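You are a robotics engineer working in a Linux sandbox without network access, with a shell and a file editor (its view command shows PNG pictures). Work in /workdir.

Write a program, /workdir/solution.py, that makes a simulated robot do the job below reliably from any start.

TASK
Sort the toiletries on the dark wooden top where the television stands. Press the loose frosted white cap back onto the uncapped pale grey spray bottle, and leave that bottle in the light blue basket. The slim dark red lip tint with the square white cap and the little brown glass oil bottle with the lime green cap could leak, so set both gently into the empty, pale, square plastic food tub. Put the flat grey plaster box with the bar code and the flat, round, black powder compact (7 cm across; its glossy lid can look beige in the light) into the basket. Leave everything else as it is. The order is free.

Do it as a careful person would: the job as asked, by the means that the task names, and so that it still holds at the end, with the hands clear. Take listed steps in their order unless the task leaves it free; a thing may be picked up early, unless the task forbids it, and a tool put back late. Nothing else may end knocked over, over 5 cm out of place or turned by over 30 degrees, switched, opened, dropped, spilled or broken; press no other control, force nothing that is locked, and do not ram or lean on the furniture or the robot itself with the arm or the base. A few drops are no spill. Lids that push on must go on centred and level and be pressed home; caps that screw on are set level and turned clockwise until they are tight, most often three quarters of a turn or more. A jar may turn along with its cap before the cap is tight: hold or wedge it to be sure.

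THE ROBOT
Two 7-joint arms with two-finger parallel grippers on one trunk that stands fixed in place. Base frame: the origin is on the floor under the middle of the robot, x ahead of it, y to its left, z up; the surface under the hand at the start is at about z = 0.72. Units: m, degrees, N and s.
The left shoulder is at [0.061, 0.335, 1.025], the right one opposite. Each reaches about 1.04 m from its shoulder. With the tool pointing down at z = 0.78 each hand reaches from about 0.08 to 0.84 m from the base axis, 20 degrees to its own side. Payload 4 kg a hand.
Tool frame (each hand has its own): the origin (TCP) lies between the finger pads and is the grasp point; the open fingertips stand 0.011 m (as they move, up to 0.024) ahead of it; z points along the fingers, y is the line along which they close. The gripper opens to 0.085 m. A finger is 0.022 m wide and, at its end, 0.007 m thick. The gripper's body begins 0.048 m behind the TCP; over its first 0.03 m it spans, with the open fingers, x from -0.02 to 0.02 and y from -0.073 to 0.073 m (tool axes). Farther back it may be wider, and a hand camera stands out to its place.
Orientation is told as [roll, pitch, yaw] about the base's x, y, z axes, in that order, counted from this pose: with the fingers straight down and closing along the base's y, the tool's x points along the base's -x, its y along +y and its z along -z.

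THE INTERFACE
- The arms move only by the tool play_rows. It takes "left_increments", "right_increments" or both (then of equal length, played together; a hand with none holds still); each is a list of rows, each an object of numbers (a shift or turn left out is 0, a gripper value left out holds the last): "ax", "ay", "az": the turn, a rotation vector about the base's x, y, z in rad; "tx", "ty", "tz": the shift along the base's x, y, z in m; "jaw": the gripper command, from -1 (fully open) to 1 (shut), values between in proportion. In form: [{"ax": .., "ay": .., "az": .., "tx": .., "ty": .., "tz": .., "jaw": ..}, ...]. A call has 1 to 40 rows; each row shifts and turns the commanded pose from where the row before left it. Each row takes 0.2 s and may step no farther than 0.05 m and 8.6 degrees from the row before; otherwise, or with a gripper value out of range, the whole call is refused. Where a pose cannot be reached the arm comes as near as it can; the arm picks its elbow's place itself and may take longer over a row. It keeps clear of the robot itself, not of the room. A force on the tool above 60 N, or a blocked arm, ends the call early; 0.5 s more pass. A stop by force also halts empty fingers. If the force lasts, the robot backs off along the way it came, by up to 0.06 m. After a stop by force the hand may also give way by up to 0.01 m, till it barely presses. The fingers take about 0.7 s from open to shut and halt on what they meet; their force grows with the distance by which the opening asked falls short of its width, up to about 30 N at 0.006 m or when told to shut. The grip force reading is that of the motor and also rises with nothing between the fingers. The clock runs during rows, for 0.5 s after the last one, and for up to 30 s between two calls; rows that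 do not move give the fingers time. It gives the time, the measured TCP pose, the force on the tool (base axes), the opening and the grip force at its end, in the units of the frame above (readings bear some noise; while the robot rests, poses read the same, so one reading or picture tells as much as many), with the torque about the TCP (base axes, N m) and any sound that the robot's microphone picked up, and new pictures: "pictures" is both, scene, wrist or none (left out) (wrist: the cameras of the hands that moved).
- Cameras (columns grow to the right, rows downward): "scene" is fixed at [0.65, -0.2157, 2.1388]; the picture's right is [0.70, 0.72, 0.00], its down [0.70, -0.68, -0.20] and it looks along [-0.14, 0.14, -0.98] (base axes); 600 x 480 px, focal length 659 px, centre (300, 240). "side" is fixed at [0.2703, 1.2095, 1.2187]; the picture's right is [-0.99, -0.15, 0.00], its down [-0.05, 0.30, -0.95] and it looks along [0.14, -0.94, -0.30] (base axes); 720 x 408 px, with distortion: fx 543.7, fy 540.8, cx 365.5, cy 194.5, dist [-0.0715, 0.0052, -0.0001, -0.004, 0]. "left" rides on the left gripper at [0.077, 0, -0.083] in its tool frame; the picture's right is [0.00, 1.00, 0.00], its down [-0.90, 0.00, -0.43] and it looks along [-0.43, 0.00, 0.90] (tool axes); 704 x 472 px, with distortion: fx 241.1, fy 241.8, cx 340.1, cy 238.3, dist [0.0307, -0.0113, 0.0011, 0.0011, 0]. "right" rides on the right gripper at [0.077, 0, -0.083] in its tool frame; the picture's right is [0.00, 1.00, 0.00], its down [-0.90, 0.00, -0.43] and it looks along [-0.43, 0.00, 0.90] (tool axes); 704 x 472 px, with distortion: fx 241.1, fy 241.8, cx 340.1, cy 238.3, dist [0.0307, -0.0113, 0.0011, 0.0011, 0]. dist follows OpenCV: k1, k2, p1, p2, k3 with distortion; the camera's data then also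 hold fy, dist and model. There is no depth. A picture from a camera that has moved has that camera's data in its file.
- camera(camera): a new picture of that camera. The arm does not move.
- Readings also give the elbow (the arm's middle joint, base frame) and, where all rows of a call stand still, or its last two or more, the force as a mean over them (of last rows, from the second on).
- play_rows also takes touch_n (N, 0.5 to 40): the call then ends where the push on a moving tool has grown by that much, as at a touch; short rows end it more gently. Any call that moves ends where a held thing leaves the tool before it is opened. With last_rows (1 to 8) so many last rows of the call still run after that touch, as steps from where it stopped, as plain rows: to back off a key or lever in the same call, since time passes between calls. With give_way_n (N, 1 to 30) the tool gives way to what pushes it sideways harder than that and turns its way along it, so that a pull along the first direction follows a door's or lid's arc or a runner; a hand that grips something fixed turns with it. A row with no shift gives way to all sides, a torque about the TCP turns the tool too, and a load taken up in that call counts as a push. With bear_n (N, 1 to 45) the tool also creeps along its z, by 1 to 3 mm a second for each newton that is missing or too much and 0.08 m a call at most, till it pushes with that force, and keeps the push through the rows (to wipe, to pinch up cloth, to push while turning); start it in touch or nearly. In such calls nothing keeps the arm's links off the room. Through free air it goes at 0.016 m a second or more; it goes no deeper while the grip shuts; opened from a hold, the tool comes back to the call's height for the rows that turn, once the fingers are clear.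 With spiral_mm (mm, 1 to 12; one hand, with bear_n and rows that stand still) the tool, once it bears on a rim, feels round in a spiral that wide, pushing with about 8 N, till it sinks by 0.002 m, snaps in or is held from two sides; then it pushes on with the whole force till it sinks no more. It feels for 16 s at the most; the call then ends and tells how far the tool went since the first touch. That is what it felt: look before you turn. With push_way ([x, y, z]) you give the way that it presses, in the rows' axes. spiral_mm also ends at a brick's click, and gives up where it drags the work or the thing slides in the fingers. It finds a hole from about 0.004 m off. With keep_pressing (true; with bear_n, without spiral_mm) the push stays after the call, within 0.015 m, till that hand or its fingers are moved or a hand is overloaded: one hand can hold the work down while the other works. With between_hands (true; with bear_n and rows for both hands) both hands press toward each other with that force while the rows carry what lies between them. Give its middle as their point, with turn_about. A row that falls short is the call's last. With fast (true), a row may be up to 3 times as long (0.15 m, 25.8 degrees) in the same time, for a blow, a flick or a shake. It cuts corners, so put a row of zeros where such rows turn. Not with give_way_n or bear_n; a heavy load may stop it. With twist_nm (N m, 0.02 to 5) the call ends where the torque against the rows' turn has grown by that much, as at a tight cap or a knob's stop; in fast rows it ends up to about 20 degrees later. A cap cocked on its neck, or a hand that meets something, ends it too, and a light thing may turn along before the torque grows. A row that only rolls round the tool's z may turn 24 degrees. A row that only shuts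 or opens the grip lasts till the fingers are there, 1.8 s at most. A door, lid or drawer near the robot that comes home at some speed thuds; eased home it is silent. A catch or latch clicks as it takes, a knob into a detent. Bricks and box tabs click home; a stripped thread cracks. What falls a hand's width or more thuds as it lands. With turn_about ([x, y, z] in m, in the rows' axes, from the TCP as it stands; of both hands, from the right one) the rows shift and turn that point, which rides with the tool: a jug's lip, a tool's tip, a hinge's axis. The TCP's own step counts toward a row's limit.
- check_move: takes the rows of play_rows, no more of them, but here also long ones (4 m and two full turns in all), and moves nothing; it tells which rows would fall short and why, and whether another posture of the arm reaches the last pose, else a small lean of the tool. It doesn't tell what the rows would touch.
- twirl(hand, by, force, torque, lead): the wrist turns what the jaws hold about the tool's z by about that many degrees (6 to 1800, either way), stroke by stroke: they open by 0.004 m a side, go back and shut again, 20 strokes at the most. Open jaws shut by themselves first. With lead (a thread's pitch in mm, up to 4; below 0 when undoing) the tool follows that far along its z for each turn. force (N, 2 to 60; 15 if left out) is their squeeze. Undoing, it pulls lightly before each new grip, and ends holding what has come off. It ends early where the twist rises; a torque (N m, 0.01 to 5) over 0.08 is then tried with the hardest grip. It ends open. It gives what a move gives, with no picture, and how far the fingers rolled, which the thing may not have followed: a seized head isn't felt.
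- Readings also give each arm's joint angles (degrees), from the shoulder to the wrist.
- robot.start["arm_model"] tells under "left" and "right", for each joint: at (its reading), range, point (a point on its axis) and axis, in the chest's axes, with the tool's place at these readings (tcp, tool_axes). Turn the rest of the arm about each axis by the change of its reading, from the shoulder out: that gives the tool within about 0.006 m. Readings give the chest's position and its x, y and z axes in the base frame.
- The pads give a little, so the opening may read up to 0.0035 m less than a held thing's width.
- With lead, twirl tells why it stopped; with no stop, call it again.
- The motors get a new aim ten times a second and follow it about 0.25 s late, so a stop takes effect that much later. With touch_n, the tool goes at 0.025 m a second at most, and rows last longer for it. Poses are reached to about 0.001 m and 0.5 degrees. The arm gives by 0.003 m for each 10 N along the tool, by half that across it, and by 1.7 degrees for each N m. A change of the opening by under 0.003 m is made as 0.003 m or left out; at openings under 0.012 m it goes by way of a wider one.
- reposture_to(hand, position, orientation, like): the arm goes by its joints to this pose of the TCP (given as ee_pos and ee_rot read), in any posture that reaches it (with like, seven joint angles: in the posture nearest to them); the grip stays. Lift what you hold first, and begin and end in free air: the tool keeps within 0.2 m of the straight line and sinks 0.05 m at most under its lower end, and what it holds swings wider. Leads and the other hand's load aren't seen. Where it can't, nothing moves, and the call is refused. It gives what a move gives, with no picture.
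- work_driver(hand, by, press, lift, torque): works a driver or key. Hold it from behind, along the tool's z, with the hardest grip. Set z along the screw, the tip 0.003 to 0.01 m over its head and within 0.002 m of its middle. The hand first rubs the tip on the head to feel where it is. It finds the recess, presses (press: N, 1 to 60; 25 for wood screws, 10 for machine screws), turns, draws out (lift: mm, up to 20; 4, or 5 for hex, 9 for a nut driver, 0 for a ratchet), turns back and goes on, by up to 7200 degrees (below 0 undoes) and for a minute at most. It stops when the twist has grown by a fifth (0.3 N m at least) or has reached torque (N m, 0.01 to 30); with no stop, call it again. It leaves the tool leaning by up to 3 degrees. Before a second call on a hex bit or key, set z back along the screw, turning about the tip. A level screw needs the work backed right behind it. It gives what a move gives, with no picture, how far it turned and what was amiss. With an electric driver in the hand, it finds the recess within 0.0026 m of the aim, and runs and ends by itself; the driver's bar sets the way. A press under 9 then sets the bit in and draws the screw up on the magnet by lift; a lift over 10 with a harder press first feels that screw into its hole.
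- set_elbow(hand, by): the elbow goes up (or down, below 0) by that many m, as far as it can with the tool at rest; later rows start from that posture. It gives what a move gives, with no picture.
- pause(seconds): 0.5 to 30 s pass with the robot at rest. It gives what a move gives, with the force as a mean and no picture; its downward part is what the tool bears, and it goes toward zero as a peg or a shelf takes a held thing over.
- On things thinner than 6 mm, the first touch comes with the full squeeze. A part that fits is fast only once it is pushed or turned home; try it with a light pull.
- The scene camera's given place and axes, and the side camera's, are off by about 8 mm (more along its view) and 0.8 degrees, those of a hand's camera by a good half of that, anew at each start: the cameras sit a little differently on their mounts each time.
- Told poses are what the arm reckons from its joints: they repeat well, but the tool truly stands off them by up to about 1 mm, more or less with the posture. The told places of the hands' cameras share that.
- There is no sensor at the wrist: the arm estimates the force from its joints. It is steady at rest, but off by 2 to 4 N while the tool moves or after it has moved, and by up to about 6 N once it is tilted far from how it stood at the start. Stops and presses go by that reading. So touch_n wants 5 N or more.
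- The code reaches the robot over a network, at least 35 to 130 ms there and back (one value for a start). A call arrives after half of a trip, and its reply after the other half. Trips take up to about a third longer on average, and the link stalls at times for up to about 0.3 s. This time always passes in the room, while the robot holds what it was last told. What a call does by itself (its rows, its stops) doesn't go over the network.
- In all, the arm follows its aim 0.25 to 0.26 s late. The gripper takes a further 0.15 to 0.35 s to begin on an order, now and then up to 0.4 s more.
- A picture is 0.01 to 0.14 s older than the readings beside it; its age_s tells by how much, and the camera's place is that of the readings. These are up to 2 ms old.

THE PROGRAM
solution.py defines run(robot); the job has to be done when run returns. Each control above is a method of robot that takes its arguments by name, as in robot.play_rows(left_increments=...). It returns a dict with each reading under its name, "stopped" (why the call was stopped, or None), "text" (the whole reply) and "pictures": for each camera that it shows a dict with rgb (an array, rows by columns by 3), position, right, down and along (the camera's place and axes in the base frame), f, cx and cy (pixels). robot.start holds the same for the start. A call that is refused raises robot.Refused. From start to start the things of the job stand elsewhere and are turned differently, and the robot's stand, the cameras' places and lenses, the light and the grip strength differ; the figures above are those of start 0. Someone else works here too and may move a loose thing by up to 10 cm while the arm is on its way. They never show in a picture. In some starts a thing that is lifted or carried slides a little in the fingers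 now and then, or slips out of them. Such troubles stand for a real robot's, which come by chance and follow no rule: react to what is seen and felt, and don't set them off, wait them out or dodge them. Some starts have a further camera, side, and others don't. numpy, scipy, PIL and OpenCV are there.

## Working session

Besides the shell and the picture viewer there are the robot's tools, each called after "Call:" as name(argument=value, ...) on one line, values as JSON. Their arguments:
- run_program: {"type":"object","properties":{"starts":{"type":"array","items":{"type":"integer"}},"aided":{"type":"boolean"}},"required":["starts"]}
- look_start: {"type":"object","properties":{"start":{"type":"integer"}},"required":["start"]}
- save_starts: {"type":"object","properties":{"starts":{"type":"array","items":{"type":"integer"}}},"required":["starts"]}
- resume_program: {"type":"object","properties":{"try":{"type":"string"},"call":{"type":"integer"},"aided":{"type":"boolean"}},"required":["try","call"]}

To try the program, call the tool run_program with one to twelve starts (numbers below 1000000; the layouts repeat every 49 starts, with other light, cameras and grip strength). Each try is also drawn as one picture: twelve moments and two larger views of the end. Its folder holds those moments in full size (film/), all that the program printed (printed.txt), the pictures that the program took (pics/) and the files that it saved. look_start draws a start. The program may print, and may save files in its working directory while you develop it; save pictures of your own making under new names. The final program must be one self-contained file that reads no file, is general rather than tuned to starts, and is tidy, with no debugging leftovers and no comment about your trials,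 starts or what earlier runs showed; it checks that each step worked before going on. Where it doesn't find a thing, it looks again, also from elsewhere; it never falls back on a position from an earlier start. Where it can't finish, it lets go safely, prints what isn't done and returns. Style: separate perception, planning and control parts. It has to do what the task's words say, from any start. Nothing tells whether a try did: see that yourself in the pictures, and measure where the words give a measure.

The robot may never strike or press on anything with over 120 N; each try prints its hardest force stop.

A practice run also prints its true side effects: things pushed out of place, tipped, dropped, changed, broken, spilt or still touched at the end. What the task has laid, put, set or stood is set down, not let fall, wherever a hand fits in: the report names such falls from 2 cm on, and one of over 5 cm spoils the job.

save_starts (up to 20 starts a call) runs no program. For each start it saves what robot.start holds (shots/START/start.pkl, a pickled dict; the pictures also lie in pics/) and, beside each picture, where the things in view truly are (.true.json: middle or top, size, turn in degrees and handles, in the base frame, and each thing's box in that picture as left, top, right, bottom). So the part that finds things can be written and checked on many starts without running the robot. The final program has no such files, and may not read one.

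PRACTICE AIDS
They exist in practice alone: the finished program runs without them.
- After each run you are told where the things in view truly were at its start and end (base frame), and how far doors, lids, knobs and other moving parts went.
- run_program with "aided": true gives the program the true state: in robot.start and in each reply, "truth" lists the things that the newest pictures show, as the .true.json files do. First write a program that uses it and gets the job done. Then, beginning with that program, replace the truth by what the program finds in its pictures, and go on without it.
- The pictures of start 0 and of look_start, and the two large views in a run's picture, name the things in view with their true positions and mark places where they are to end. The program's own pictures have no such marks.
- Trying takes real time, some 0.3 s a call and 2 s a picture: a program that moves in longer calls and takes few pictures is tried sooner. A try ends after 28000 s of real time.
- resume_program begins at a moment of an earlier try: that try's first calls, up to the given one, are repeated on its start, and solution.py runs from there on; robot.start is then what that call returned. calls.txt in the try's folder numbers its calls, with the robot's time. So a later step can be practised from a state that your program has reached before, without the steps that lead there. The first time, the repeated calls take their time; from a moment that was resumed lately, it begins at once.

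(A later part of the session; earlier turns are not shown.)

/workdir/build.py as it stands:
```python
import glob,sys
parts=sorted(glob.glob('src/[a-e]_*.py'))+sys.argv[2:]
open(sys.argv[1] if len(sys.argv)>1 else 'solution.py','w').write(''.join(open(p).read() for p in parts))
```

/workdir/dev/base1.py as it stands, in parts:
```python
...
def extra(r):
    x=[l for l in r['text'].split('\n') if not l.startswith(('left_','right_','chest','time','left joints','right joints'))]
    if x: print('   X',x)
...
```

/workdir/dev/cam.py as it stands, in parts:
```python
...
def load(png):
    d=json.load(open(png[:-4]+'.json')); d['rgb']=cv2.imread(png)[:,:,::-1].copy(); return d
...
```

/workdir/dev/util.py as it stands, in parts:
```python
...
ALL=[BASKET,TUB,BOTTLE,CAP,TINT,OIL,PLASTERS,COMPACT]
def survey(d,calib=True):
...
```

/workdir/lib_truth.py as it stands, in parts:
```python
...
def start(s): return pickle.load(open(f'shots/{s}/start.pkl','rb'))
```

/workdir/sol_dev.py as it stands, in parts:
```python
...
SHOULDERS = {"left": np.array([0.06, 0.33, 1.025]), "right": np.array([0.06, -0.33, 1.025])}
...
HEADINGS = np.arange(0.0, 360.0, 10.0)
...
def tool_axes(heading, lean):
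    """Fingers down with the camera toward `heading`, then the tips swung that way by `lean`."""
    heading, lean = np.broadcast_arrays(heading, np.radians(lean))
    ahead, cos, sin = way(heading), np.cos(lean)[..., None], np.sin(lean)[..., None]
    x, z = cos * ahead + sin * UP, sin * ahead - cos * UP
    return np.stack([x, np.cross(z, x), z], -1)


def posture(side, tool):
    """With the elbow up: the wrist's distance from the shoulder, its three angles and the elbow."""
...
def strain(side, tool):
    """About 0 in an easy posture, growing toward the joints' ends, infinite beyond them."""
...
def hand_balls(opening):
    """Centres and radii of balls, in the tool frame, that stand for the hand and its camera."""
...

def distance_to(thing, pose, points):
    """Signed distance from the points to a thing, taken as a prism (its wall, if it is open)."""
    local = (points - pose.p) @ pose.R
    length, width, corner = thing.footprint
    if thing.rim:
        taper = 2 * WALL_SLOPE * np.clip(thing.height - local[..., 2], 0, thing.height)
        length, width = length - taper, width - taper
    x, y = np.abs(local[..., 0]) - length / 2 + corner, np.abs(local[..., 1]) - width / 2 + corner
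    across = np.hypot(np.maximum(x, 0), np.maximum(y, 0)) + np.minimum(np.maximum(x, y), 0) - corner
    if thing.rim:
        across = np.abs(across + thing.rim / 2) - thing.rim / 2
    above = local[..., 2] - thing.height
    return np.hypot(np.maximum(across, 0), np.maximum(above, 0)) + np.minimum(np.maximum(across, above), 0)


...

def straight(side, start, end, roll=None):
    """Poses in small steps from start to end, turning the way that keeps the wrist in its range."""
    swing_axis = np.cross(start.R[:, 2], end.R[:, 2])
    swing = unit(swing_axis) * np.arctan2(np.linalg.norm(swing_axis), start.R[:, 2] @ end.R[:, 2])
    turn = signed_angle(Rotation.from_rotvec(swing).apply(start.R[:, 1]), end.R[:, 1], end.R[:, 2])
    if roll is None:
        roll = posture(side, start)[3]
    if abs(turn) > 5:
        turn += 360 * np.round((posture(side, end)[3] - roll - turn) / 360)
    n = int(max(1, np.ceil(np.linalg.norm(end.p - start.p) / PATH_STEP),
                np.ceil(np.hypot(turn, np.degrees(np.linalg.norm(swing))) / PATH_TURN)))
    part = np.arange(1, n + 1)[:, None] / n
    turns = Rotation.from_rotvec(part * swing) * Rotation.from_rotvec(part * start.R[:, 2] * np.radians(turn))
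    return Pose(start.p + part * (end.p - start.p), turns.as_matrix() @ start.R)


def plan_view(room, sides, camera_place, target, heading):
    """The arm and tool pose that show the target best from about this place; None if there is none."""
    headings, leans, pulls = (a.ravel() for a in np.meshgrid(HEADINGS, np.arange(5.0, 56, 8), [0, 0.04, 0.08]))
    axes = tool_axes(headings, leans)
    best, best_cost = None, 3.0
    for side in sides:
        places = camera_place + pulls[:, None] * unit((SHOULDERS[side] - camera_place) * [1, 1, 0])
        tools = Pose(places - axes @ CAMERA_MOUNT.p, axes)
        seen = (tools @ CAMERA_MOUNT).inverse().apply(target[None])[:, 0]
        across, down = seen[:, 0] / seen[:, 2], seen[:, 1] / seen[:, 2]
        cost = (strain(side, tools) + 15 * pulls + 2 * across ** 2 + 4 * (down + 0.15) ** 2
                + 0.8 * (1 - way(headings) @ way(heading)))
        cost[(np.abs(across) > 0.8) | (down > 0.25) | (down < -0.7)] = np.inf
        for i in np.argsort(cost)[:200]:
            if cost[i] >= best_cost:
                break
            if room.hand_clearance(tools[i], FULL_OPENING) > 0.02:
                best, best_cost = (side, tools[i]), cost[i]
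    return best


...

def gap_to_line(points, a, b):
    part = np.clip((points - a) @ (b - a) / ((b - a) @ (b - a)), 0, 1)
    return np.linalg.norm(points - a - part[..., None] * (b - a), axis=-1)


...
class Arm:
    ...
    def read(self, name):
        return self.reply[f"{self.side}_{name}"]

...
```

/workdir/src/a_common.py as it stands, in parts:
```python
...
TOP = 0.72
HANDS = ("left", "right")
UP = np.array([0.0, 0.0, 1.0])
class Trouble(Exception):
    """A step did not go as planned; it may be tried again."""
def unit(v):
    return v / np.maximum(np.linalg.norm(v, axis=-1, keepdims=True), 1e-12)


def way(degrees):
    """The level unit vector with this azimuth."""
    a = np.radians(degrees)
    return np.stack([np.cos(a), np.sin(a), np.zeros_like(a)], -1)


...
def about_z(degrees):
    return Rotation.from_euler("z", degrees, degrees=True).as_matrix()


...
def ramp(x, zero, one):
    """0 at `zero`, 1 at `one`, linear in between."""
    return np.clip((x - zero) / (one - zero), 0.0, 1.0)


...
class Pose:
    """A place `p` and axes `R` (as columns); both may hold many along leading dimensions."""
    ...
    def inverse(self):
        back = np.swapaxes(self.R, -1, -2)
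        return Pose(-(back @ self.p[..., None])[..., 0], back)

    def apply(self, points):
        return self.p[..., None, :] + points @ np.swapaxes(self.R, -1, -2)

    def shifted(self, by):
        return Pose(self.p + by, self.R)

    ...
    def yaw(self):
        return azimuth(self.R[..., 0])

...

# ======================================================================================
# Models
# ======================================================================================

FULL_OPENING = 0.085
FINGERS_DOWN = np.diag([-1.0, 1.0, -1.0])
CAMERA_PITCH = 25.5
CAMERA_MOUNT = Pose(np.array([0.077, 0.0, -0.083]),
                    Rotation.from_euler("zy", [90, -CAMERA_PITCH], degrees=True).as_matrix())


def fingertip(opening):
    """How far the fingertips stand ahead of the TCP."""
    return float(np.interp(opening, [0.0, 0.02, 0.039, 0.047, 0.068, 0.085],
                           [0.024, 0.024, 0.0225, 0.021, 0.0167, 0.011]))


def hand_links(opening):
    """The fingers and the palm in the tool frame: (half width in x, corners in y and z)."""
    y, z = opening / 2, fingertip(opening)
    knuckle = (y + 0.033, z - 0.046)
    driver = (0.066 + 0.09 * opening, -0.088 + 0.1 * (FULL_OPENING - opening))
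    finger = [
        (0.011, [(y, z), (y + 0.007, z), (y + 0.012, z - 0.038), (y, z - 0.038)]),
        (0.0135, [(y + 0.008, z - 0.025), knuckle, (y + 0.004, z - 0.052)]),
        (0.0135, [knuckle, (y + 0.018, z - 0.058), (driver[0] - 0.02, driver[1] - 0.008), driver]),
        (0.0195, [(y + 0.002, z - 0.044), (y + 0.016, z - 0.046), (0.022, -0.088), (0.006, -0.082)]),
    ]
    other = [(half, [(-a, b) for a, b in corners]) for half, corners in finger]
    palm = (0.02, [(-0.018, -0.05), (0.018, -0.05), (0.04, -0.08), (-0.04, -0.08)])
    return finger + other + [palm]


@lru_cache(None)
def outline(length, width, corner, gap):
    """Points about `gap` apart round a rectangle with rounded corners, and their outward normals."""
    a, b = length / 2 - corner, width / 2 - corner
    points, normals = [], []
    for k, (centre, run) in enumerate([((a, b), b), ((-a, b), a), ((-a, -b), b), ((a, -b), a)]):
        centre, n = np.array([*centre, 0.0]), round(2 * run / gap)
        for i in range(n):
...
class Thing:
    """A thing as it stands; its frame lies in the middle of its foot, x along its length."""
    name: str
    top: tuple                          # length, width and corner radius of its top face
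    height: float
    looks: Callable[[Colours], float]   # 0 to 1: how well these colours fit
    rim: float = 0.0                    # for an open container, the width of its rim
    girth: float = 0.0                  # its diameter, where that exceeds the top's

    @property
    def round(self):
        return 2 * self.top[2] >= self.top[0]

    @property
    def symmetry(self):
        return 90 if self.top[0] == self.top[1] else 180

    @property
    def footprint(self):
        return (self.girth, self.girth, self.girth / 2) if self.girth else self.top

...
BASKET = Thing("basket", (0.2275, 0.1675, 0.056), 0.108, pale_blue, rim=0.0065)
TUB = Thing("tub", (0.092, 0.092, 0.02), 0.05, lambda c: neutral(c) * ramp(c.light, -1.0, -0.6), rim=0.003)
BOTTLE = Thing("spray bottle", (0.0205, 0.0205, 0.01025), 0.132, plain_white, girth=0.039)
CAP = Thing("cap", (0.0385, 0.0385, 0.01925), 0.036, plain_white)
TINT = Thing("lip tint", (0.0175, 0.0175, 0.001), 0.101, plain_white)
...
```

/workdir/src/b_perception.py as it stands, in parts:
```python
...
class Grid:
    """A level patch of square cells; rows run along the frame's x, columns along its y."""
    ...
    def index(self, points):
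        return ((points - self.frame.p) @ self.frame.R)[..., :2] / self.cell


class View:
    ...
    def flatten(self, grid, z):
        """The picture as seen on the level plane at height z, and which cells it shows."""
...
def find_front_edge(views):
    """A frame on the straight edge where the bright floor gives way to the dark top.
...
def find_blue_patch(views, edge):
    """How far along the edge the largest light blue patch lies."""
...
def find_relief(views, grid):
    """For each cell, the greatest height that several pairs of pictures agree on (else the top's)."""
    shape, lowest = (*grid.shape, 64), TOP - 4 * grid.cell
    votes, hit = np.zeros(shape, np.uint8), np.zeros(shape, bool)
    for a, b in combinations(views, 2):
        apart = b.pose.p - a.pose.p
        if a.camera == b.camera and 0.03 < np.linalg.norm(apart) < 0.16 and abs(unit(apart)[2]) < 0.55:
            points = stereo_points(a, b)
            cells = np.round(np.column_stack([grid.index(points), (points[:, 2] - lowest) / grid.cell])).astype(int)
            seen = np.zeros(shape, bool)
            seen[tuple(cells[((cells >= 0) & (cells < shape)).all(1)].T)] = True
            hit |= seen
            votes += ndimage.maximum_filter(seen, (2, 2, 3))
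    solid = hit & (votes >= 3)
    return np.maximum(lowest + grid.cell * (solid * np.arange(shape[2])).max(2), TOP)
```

View /workdir/pics/m1.png

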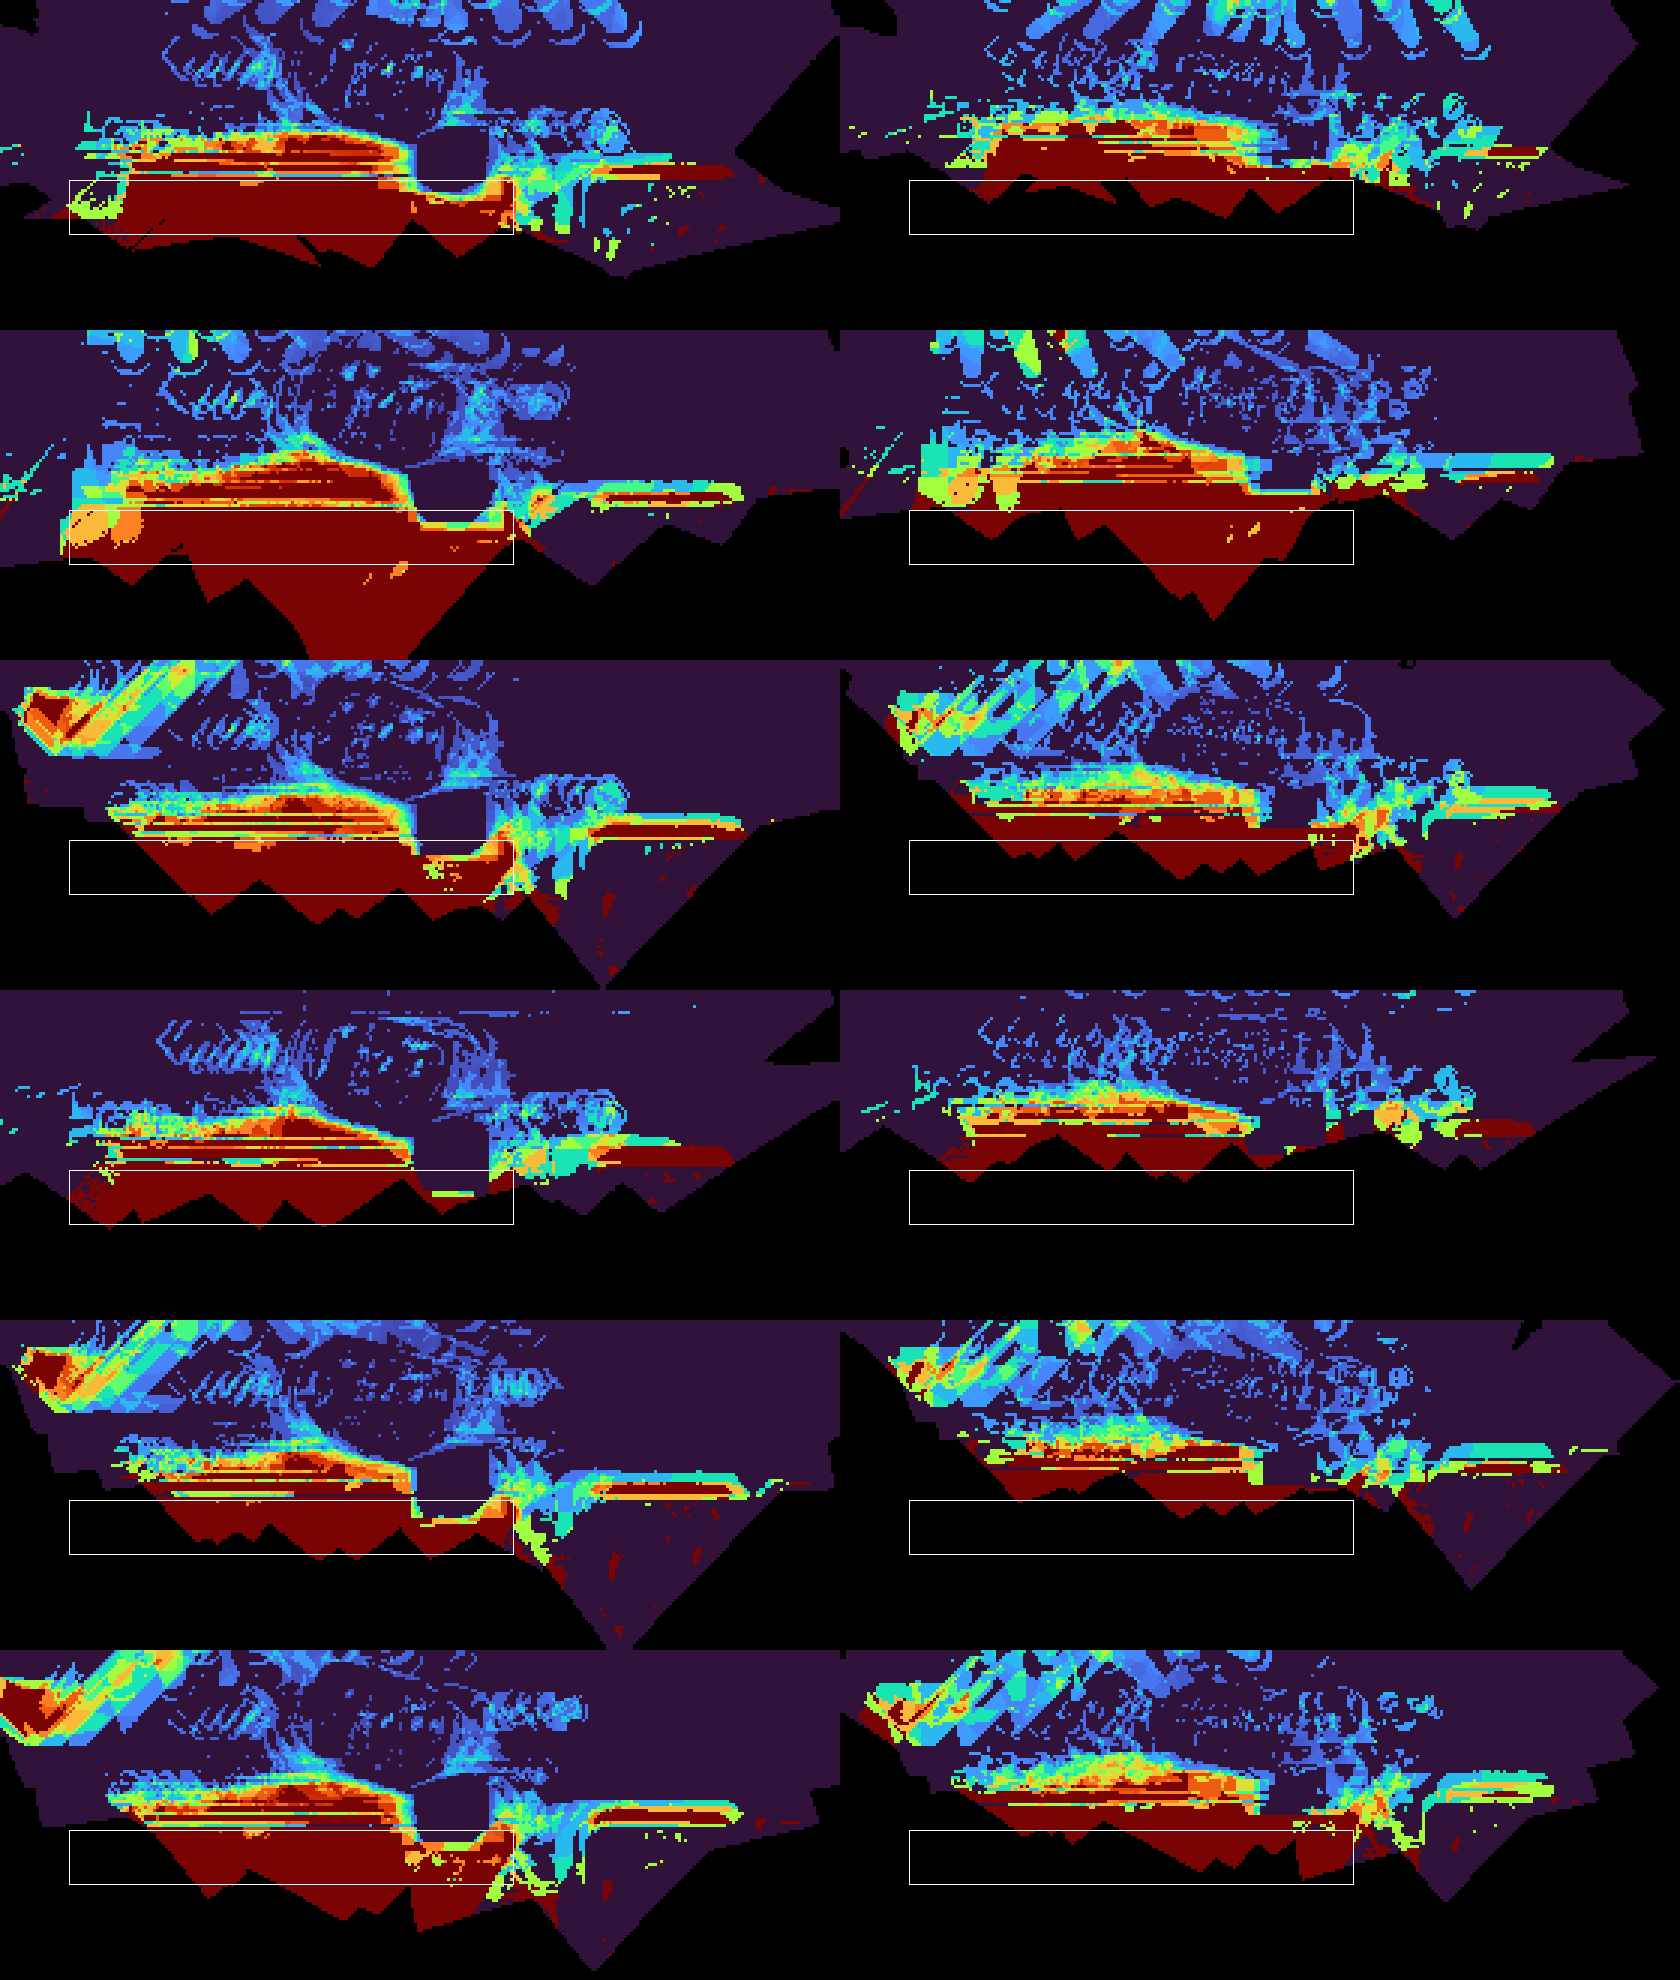

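```bash
cd /workdir; python - <<'EOF'
s=open('src/a_common.py').read()
s=s.replace('''    girth: float = 0.0                  # its diameter, where that exceeds the top's
''','''    girth: float = 0.0                  # its diameter, where that exceeds the top's
    grips: tuple = ()                   # how high above its foot the pads may end, best first
    play: float = 0.008                 # room on either side between it and the open pads
    squeeze: float = 0.008              # by how much the opening asked falls short of its width
''')
a=s.index('CAP = Thing')
s=s[:a]+'''CAP = Thing("cap", (0.0385, 0.0385, 0.01925), 0.036, plain_white, grips=(0.0175,), squeeze=0.0055)
TINT = Thing("lip tint", (0.0175, 0.0175, 0.001), 0.101, plain_white, grips=(0.074, 0.08, 0.086), play=0.006)
OIL = Thing("oil bottle", (0.015, 0.015, 0.0075), 0.073, lime, girth=0.021, grips=(0.03, 0.038), squeeze=0.011)
PLASTERS = Thing("plaster box", (0.06, 0.047, 0.0), 0.018, printed_grey, grips=(0.004, 0.007, 0.01),
                 play=0.006, squeeze=0.004)
COMPACT = Thing("powder compact", (0.0675, 0.0675, 0.03375), 0.017, glossy_black, grips=(0.003, 0.005, 0.007))
THINGS = (BASKET, TUB, BOTTLE, CAP, TINT, OIL, PLASTERS, COMPACT)

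FLOOR = 0.003           # thickness of the containers' floors
WALL_SLOPE = 0.16       # how far their walls draw in per metre of depth
CAP_SEAT = 0.102        # height above the bottle's foot of the cap's rim when it is on
'''
open('src/a_common.py','w').write(s)

s=open('src/b_perception.py').read()
s=s.replace('''    solid = hit & (votes >= 3)
    return''','''    solid = hit & (votes >= 3)
    parts, _ = ndimage.label(ndimage.maximum_filter(solid, 2))
    solid &= np.bincount(parts[solid], minlength=parts.max() + 1)[parts] >= 10
    return''')
s+='''

def find_wall(views, grid):
    """For each column of the grid, the first row that is taken by the television; None if unseen.

    The television is the space above the top that looks black from everywhere. Beside it, the
    hands may go a little deeper.
    """
    black, seen = np.zeros(grid.shape), np.zeros(grid.shape)
    front = slice(round(0.06 / grid.cell), round(0.21 / grid.cell))
    for view in views:
        on_top, shown = view.flatten(grid, TOP)
        if shown[front].any():
            wood = np.exp(np.percentile(on_top.max(2)[front][shown[front]], 30)) - 20
            image, shown = view.flatten(grid, TOP + 0.08)
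            black += shown & (np.exp(image.max(2)) - 20 < 0.6 * wood)
            seen += shown
    depth = round(0.045 / grid.cell)
    is_black = (black > 0.8 * seen).astype(np.uint8)
    thick = cv2.morphologyEx(is_black, cv2.MORPH_OPEN, np.ones((depth | 1, 5)), borderValue=0)
    parts, count = ndimage.label(thick)
    if not count:
        return None
    screen = parts == np.bincount(parts[parts > 0]).argmax()
    face = int(np.median(screen.argmax(0)[screen.any(0)]))
    behind = slice(face + depth // 2, face + 2 * depth)
    taken = black[behind].sum(0) >= 0.6 * seen[behind].sum(0)
    taken = ndimage.minimum_filter1d(ndimage.maximum_filter1d(taken, 2 * depth + 1), 2 * depth + 1)
    runs, _ = ndimage.label(taken)
    return np.where(np.isin(runs, runs[screen.any(0) & taken]), face, face + round(0.06 / grid.cell))
'''
open('src/b_perception.py','w').write(s)

s=open('src/c_planning.py').read()
a=s.index('def distance_to'); b=s.index('def straight')
s=s[:a]+'''def load_points(thing):
    """Points round the foot of a thing, in its own frame."""
    return np.vstack([outline(*thing.footprint, 0.008)[0], np.zeros(3)])


def outside(thing, local):
    """How far points, given in a thing's frame, lie outside its footprint."""
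    length, width, corner = thing.footprint
    x, y = np.abs(local[..., 0]) - length / 2 + corner, np.abs(local[..., 1]) - width / 2 + corner
    return np.hypot(np.maximum(x, 0), np.maximum(y, 0)) + np.minimum(np.maximum(x, y), 0) - corner


def distance_to(thing, pose, points):
    """Signed distance to a thing and the space under it; of a container, only the wall counts."""
    local = (points - pose.p) @ pose.R
    across, above = outside(thing, local), local[..., 2] - thing.height
    if thing.rim:
        across = np.maximum(across, WALL_SLOPE * np.minimum(above, 0) - thing.rim - across)
    return np.hypot(np.maximum(across, 0), np.maximum(above, 0)) + np.minimum(np.maximum(across, above), 0)


class Room:
    """What is known of the room: the top's edge, the things of the job and the relief of the rest.

    Until there is a relief, only the space high above the front of the top counts as free.
    """

    def __init__(self, edge):
        self.edge = edge
        self.things = {}
        self.grid = self.relief = self.distances = None

    def depth(self, points):
        return (points - self.edge.p) @ self.edge.R[:, 0]

    def along(self, points):
        return (points - self.edge.p) @ self.edge.R[:, 1]

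    def strip(self, middle, span, depth, cell):
        """A grid from just before the edge to this depth, and `span` to both sides of `middle`."""
        corner = Pose(np.array([-0.045, middle - span, 0.0]), np.eye(3))
        return Grid(self.edge @ corner, (round((depth + 0.045) / cell), round(2 * span / cell)), cell)

    def set_relief(self, grid, relief, wall):
        """Keep the relief without the things of the job, which may move, and with the wall."""
        places = grid.places(TOP)
        relief = np.where(self.depth(places) > -0.02, relief, TOP)
        for thing, pose in self.things.items():
            across = outside(thing, (places - pose.p) @ pose.R)
            own = (across < 0.008) & (relief < pose.p[2] + thing.height + 0.012)
            relief[own & (across > -thing.rim - 0.009) if thing.rim else own] = TOP
        relief[np.arange(grid.shape[0])[:, None] >= wall] = np.inf
        levels = TOP + grid.cell * np.arange(64)
        solid = (relief[..., None] > levels - grid.cell / 2) & (relief[..., None] > TOP + 0.0075)
        distances = ndimage.distance_transform_edt(~solid) - ndimage.distance_transform_edt(solid)
        self.grid, self.relief = grid, relief
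        self.distances = (grid.cell * (distances - 0.5 * np.sign(distances))).astype(np.float32)

    def surface(self, points):
        """The height of whatever lies under these points, the containers aside."""
        heights = ndimage.map_coordinates(self.relief, np.moveaxis(self.grid.index(points), -1, 0),
                                          order=0, mode="nearest")
        for thing, pose in self.things.items():
            if not thing.rim:
                top = pose.p + thing.height * pose.R[:, 2]
                covered = outside(thing, (points - top) * [1, 1, 0] @ about_z(pose.yaw)) < 0.004
                heights = np.where(covered, np.maximum(heights, top[2]), heights)
        return heights

    def gaps(self, points, ignore=()):
        """The distance of each point from everything but the bare top."""
        if self.distances is None:
            return np.minimum(0.2 - self.depth(points), points[..., 2] - TOP - 0.14)
        cells = [*np.moveaxis(self.grid.index(points), -1, 0), (points[..., 2] - TOP) / self.grid.cell]
        gaps = ndimage.map_coordinates(self.distances, cells, order=1, mode="nearest")
        flat = points.reshape(-1, 3)
        low, high = flat.min(0), flat.max(0)
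        for thing, pose in self.things.items():
            near = np.linalg.norm(np.clip(pose.p, low, high) - pose.p) < thing.height + thing.footprint[0] / 2 + 0.04
            if near and thing not in ignore:
                gaps = np.minimum(gaps, distance_to(thing, pose, points))
        return gaps

    def hand_gaps(self, tools, opening, ignore=()):
        """The least distance of the fingers, and of the rest of the hand, from the room."""
        centres, radii = hand_balls(round(opening, 3))
        points = tools.apply(centres)
        gaps = self.gaps(points, ignore) - radii
        gaps[points[..., 2] - radii < TOP + 0.001] = -1.0
        fingers = centres[:, 2] > -0.035
        return gaps[..., fingers].min(-1), gaps[..., ~fingers].min(-1)

    def crowding(self, tools, opening, ignore=()):
        """0 where the hand has plenty of room, growing as it gets tight, infinite where it would touch."""
        fingers, body = self.hand_gaps(tools, opening, ignore)
        cost = 3 * ramp(fingers, 0.014, 0.0) ** 2 + 4 * ramp(body, 0.025, 0.0) ** 2
        return np.where((fingers > 0.0005) & (body > 0.003), cost, np.inf)


def cheapest(costs, extra, limit=np.inf):
    """The index and total of the least cost + extra(indices), asking `extra` as seldom as can be."""
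    order, best = np.argsort(costs), None
    for i in range(0, len(order), 48):
        batch = order[i:i + 48][costs[order[i:i + 48]] < limit]
        if not len(batch):
            break
        totals = costs[batch] + extra(batch)
        if totals.min() < limit:
            best, limit = batch[totals.argmin()], totals.min()
    return best, limit


'''+s[b:]
a=s.index('def plan_view'); b=s.index('def gap_to_line')
s=s[:a]+'''def taut(heights):
    """The lowest curve over these heights that has no dips."""
    hull = [0]
    for i in range(1, len(heights)):
        while len(hull) > 1 and ((heights[hull[-1]] - heights[hull[-2]]) * (i - hull[-2])
                                 <= (heights[i] - heights[hull[-2]]) * (hull[-1] - hull[-2])):
            hull.pop()
        hull.append(i)
    return np.interp(np.arange(len(heights)), hull, heights[hull])


def plan_path(room, side, start, end, opening, roll=None, hold=None, margin=0.02):
    """Legs from start to end: straight up, across as low as is safe, and straight down."""
    line = straight(side, start, end, roll)
    line = Pose(np.vstack([start.p, line.p]), np.concatenate([start.R[None], line.R]))
    ignore = (hold.thing,) if hold else ()

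    def clearance(tools):
        gap = np.minimum(*room.hand_gaps(tools, opening, ignore))
        if hold:
            foot = (tools @ hold.pose).apply(load_points(hold.thing))
            gap = np.minimum(gap, np.minimum(room.gaps(foot, ignore), foot[..., 2] - TOP).min(-1))
        return gap

    arch = np.sin(np.linspace(0, np.pi, len(line.p)))[:, None] ** 0.7 if len(line.p) > 2 else 0.0
    for bulge in (0.0, 0.03, 0.06, 0.1, 0.15):
        base = line.shifted(-bulge * np.nan_to_num(arch) * room.edge.R[:, 0])
        low, high = np.zeros(len(base.p)), np.maximum(TOP + 0.33 - base.p[:, 2], 0)
        most = clearance(base.shifted(high[:, None] * UP))
        if most.min() < min(0.015, most[0], most[-1]) - 0.001:
            continue
        wanted = np.minimum(margin, most - 0.001)
        high[clearance(base) >= wanted] = 0.0
        for _ in range(6):
            half = (low + high) / 2
            clear = clearance(base.shifted(half[:, None] * UP)) >= wanted
            low, high = np.where(clear, low, half), np.where(clear, half, high)
        across = base.shifted((taut(ndimage.maximum_filter1d(high, 3) + base.p[:, 2]) - base.p[:, 2])[:, None] * UP)
        reach = posture(side, across)[0]
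        if reach.min() > 0.26 and reach.max() < 0.732:
            return straight(side, start, across[0]), refined(across), straight(side, across[-1], end)
    raise Trouble(f"no free way for the {side} hand")


def refined(path):
    """The same path from its second pose on, with poses put in where its steps are long."""
    parts = [(path.p[i - 1] + (path.p[i] - path.p[i - 1]) * k / n, path.R[i])
             for i in range(1, len(path.p))
             for n in [max(1, int(np.ceil(np.linalg.norm(path.p[i] - path.p[i - 1]) / 0.012)))]
             for k in range(1, n + 1)]
    return Pose(*map(np.array, zip(*parts)))


def plan_view(room, side, camera_place, target, heading, limit=3.0):
    """The tool pose that shows the target best from about this place; None if there is none."""
    headings, leans, pulls = (a.ravel() for a in np.meshgrid(HEADINGS, np.arange(5.0, 56, 8), [0, 0.04, 0.08, 0.12]))
    axes = tool_axes(headings, leans)
    places = camera_place + pulls[:, None] * unit((SHOULDERS[side] - camera_place) * [1, 1, 0])
    tools = Pose(places - axes @ CAMERA_MOUNT.p, axes)
    seen = (tools @ CAMERA_MOUNT).inverse().apply(target[None])[:, 0]
    across, down = seen[:, 0] / seen[:, 2], seen[:, 1] / seen[:, 2]
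    costs = (strain(side, tools) + 15 * pulls + 2 * across ** 2 + 4 * (down + 0.15) ** 2
             + 0.8 * (1 - way(headings) @ way(heading)))
    costs[(np.abs(across) > 0.8) | (down > 0.25) | (down < -0.7)] = np.inf
    best, _ = cheapest(costs, lambda i: np.where(np.minimum(*room.hand_gaps(tools[i], FULL_OPENING)) > 0.02,
                                                 0.0, np.inf), limit)
    return None if best is None else tools[best]


def plan_survey_view(room, side, along, number):
    """One of a row of viewing poses that zigzags along the edge."""
    depth = (0.04, 0.13)[number % 2]
    place, target = room.edge.apply(np.array([[depth, along, TOP + 0.31], [0.11 + depth / 2, along, TOP]]))
    return plan_view(room, side, place, target, room.edge.yaw + (-35, 0, 35)[number % 3])


'''+s[b:]
s+='''

# ======================================================================================
# Planning: where to take hold, and where to put things
# ======================================================================================

@dataclass(frozen=True)
class Hold:
    """How a thing sits in the fingers."""
    thing: Thing
    width: float
    pose: Pose          # the thing's frame in the tool's

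    @property
    def wide(self):
        return min(self.width + 2 * self.thing.play, FULL_OPENING)

    @property
    def tight(self):
        return self.width - self.thing.squeeze

    @property
    def loose(self):
        return self.width + 0.009

    def tool_at(self, thing_pose):
        return thing_pose @ self.pose.inverse()


@dataclass(frozen=True)
class Spots:
    """Places for the foot of a thing, each with its cost."""
    places: np.ndarray
    costs: np.ndarray


def holds_for(thing):
    """The ways to hold a standing thing from above, each with its cost."""
    sides = [(0.0, thing.footprint[1])]
    if thing.symmetry == 180:
        sides.append((90.0, thing.footprint[0]))
    leans = (0.0, 8.0, 16.0, 24.0, 31.0, 38.0, 45.0, -10.0, -20.0)
    for (heading, width), lean, (rank, height) in product(sides, leans, enumerate(thing.grips)):
        axes = tool_axes(heading, lean)
        pad_end = np.array([-0.004 * np.clip(lean / 20, -1, 1), 0.0, fingertip(width)])
        yield Hold(thing, width, Pose(height * UP - axes @ pad_end, axes).inverse()), 0.35 * rank + (lean / 40) ** 2


def turned(places, yaws):
    """Upright poses for every pair of place and yaw."""
    axes = np.array([about_z(yaw) for yaw in yaws])
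    return Pose(np.repeat(places, len(yaws), 0), np.tile(axes, (len(places), 1, 1)))


def working_strain(side, tools):
    return np.maximum(strain(side, tools), strain(side, tools.shifted(0.07 * UP)))


def plan_place(room, side, hold, spots, limit=np.inf):
    """The best pose to leave the held thing in, and its cost; no pose if there is none under the limit."""
    poses = turned(spots.places, HEADINGS)
    tools, ignore = hold.tool_at(poses), (hold.thing, BOTTLE) if hold.thing is CAP else (hold.thing,)

    def tightness(i):
        foot = poses[i].shifted(0.008 * UP).apply(load_points(hold.thing))
        fits = (room.gaps(foot, ignore).min(-1) > 0.002) | (hold.thing is CAP)
        return np.where(fits, room.crowding(tools[i], hold.loose, ignore), np.inf)

    best, cost = cheapest(np.repeat(spots.costs, len(HEADINGS)) + working_strain(side, tools), tightness, limit)
    return (None if best is None else poses[best]), cost


def plan_grasp(room, thing, spots, sides):
    """The arm, the hold and the turned pose of the thing that suit both taking and placing it."""
    pose = room.things[thing]
    poses = turned(pose.p[None], HEADINGS if thing.round else pose.yaw + np.arange(0, 360, thing.symmetry))
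    options = []
    for side, (hold, cost) in product(sides, holds_for(thing)):
        tools = hold.tool_at(poses)
        best, cost = cheapest(cost + working_strain(side, tools), lambda i: room.crowding(tools[i], hold.wide, (thing,)))
        if best is not None:
            options.append((cost, side, hold, poses[best]))
    choice, least = None, np.inf
    for cost, side, hold, pose in sorted(options, key=lambda option: option[0]):
        place, place_cost = plan_place(room, side, hold, spots, least - cost)
        if place is not None:
            choice, least = (side, hold, pose, place), cost + place_cost
    if choice is None:
        raise Trouble(f"no way to take and place the {thing.name}")
    return choice


def tub_spots(room, thing):
    """The four quarters of the tub's floor, those far from what stands there first."""
    places = room.things[TUB].apply(0.019 * way(np.arange(45.0, 360, 90)) + FLOOR * UP)
    others = [room.things[t].p for t in (OIL, TINT) if t is not thing and t in room.things]
    return Spots(places, sum((10 * ramp(np.linalg.norm(places - p, axis=1), 0.034, 0.02) for p in others), np.zeros(4)))


def basket_spots(room, thing, leave_room):
    """Low places in the basket where a flat thing is well borne by what lies there."""
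    basket, radius = room.things[BASKET], 0.034
    x, y = np.meshgrid(np.arange(-0.084, 0.085, 0.006), np.arange(-0.054, 0.055, 0.006))
    local = np.column_stack([x.ravel(), y.ravel(), np.zeros(x.size)])
    places = basket.apply(local[outside(BASKET, local) < -radius - BASKET.rim - 0.008])
    disc = np.vstack([r * way(np.arange(0.0, 360, 0.17 / r)) for r in np.arange(radius, 0.002, -0.003)])
    heights = room.surface(places[:, None] + disc)
    places[:, 2] = np.maximum(heights.max(1), TOP + FLOOR)
    unborne = np.mean(heights < places[:, 2:] - 0.035, axis=1)
    sticks_out = ramp(places[:, 2] + thing.height - TOP - BASKET.height, -0.005, 0.015)
    costs = 40 * (places[:, 2] - TOP) + 3 * unborne + 10 * ramp(unborne, 0.4, 0.6) + 10 * sticks_out
    if leave_room:
        apart = np.linalg.norm((places[:, None] - places)[..., :2], axis=-1) > 2 * radius
        costs = costs + np.where(apart, costs, costs.min() + 5).min(1)
    order = np.argsort(costs)[:60]
    return Spots(places[order], costs[order] - costs.min())


def plan_press(room, sides, top):
    """The arm and pose in which shut fingertips rest on this point from above."""
    headings, leans = (a.ravel() for a in np.meshgrid(HEADINGS, [0.0, 6.0, 12.0]))
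    axes = tool_axes(headings, leans)
    tools = Pose(top - fingertip(0.0) * axes[..., 2], axes)
    options = [(cheapest(working_strain(side, tools) + leans / 3,
                         lambda i: room.crowding(tools[i], 0.0, (CAP, BOTTLE))), side) for side in sides]
    (best, _), side = min(options, key=lambda option: option[0][1])
    if best is None:
        raise Trouble("no way to press the cap")
    return side, tools[best]
'''
open('src/c_planning.py','w').write(s)
EOF
python build.py sol_dev.py; cat >> dev/util.py <<'EOF'
def room_of(d):
    V,P,W=survey(d); e=find_front_edge(V); m=find_blue_patch(V,e); room=Room(e)
    room.things={t:P[t.name] for t in ALL if P[t.name]}
    g=room.strip(m,0.7,0.38,0.003); c=d+'/relief.npy'
    if not os.path.exists(c): np.save(c,find_relief(V,g))
    wall=find_wall(V,g); room.set_relief(g,np.load(c),wall)
    return room,V,W,wall
EOF
cat > dev/plan_test.py <<'EOF'
from dev.util import *
for d in sys.argv[1:]:
    room,V,W,wall=room_of(d); g=room.grid; Wi=W.inverse()
    cols=np.nonzero(wall==wall.min())[0]; print(d,'wall',np.round(Wi.apply(g.place(wall.min(),cols[[0,-1]],0.))[:,:2],3).tolist())
    desc=lambda side,t:'h%4d l%3d s%.1f'%((Wi@t).yaw,round(np.degrees(np.arcsin(t.R[2,0]))),strain(side,t))
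    for th in (CAP,OIL,TINT,COMPACT,PLASTERS):
        t=time.time()
        sp=Spots(room.things[BOTTLE].p[None]+CAP_SEAT*UP,np.zeros(1)) if th is CAP else tub_spots(room,th) if th in(OIL,TINT) else basket_spots(room,th,th is COMPACT)
        try: side,hold,pose,place=plan_grasp(room,th,sp,HANDS)
        except Trouble as e: print(e); continue
        a,b=hold.tool_at(pose),hold.tool_at(place); t1=time.time()-t
        try: legs=plan_path(room,side,a,b.shifted(0.02*UP),hold.width,hold=hold); top=max(l.p[:,2].max() for l in legs)-a.p[2]
        except Trouble as e: top=-1
        print('  %-14s %s w%d z%.3f'%(th.name,side[0],hold.width*1000,a.p[2]),desc(side,a),np.round(np.array(room.hand_gaps(a,hold.wide,(th,)))*1000).astype(int),'->',desc(side,b),np.round(np.array(room.hand_gaps(b,hold.loose,(th,BOTTLE)))*1000).astype(int),np.round((Wi@place).p,3),'lift %.3f t %.1f %.1f'%(top,t1,time.time()-t-t1))
        room.things[th]=place
EOF
python -m dev.plan_test runs/013_*
```

```text
runs/013_start1 wall [[0.624, -0.556], [0.624, 0.107]]
  cap            r w38 z0.760 h -69 l-10 s0.1 [13 26] -> h -69 l-10 s0.0 [16 38] [ 0.48  -0.199  0.825] lift 0.165 t 0.0 0.0
  oil bottle     l w21 z0.782 h 100 l-20 s0.3 [24 29] -> h  59 l-20 s0.0 [ 6 38] [0.54  0.421 0.723] lift 0.074 t 0.2 0.0
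no way to take and place the lip tint
  powder compact l w67 z0.740 h  50 l  0 s0.1 [10 21] -> h-130 l  0 s0.0 [10 22] [ 0.47  -0.126  0.819] lift 0.139 t 0.2 0.1
  plaster box    r w60 z0.748 h  50 l-10 s0.6 [ 1 32] -> h 100 l-10 s0.0 [11 40] [ 0.47  -0.126  0.836] lift 0.168 t 0.1 0.0
runs/013_start12 wall [[0.619, -0.639], [0.626, 0.126]]
  cap            l w38 z0.760 h -69 l-10 s0.0 [17 24] -> h -69 l-10 s0.0 [15 40] [ 0.48  -0.199  0.825] lift 0.165 t 0.0 0.0
  oil bottle     l w21 z0.774 h 140 l-20 s0.0 [14 40] -> h -59 l-20 s0.6 [ 5 34] [0.508 0.354 0.723] lift 0.076 t 0.1 0.1
  lip tint       l w17 z0.830 h 115 l 38 s1.4 [ 1 21] -> h 100 l 38 s0.2 [19 40] [0.52  0.39  0.723] lift 0.128 t 0.0 0.0
  powder compact l w67 z0.740 h 100 l  0 s0.1 [ 7 41] -> h 109 l  0 s0.0 [13 42] [ 0.468 -0.057  0.819] lift 0.137 t 0.2 0.0
  plaster box    l w60 z0.749 h  50 l-20 s0.1 [ 5 39] -> h 119 l-20 s0.1 [10 35] [ 0.482 -0.128  0.819] lift 0.168 t 0.2 0.0
runs/013_start14 wall [[0.627, -0.785], [0.635, 0.106]]
  cap            l w38 z0.760 h  65 l 16 s0.0 [25 27] -> h -54 l 16 s0.0 [18 27] [ 0.48  -0.199  0.825] lift 0.161 t 0.1 0.0
  oil bottle     l w21 z0.781 h -14 l 31 s0.1 [21 30] -> h  75 l 31 s0.2 [ 5 36] [0.446 0.261 0.723] lift 0.083 t 0.1 0.0
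  lip tint       l w17 z0.833 h -64 l 16 s0.1 [ 1 36] -> h  35 l 16 s0.4 [11 72] [0.47  0.249 0.723] lift 0.130 t 0.0 0.0
  powder compact l w67 z0.743 h  14 l 31 s1.0 [12  3] -> h  85 l 31 s0.3 [13 28] [ 0.473 -0.059  0.819] lift 0.143 t 0.1 0.0
  plaster box    l w60 z0.742 h  49 l  0 s0.0 [ 2 40] -> h -54 l  0 s0.0 [ 8 26] [ 0.488 -0.13   0.822] lift 0.167 t 0.2 0.0
runs/013_start35 wall [[0.621, -0.723], [0.621, -0.051]]
  cap            r w38 z0.760 h -69 l  0 s0.1 [11 28] -> h -40 l  0 s0.0 [15 29] [ 0.48  -0.199  0.825] lift 0.165 t 0.0 0.0
  oil bottle     l w21 z0.782 h -19 l 16 s0.0 [20 28] -> h  50 l 16 s0.2 [ 6 52] [0.458 0.429 0.723] lift 0.074 t 0.1 0.0
no way to take and place the lip tint
  powder compact l w67 z0.740 h -50 l 24 s0.0 [14 49] -> h -69 l 24 s0.0 [13 32] [ 0.472 -0.064  0.819] lift 0.135 t 0.1 0.0
  plaster box    r w60 z0.749 h  50 l-20 s0.0 [ 1 33] -> h 110 l-20 s0.1 [ 9 36] [ 0.487 -0.135  0.819] lift 0.168 t 0.1 0.0
runs/013_start4 wall [[0.618, -0.785], [0.626, 0.112]]
  cap            l w38 z0.760 h -64 l  0 s0.1 [ 2 29] -> h -64 l  0 s0.0 [15 29] [ 0.48  -0.199  0.825] lift 0.165 t 0.1 0.0
  oil bottle     l w21 z0.781 h -14 l 31 s0.1 [13 21] -> h  75 l 31 s0.1 [ 5 39] [0.474 0.245 0.723] lift 0.078 t 0.1 0.0
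no way to take and place the lip tint
  powder compact l w67 z0.740 h 105 l-10 s0.2 [ 4 35] -> h -75 l-10 s0.0 [14 35] [ 0.473 -0.059  0.822] lift 0.139 t 0.2 0.1
no way to take and place the plaster box
runs/013_start41 wall [[0.624, -0.8], [0.624, 0.103]]
  cap            l w38 z0.760 h -85 l  0 s0.1 [15 31] -> h -64 l  0 s0.0 [15 29] [ 0.481 -0.198  0.825] lift 0.165 t 0.1 0.0
  oil bottle     l w21 z0.779 h -14 l 38 s0.4 [18 34] -> h  45 l 38 s1.0 [ 6 33] [0.429 0.437 0.723] lift 0.075 t 0.0 0.0
no way to take and place the lip tint
  powder compact l w67 z0.744 h  95 l 24 s0.1 [ 8 32] -> h  85 l 24 s0.1 [13 24] [ 0.472 -0.064  0.819] lift 0.142 t 0.1 0.0
  plaster box    l w60 z0.748 h  49 l  0 s0.0 [ 2 46] -> h -65 l  0 s0.0 [ 8 28] [ 0.487 -0.135  0.819] lift 0.166 t 0.2 0.0
```

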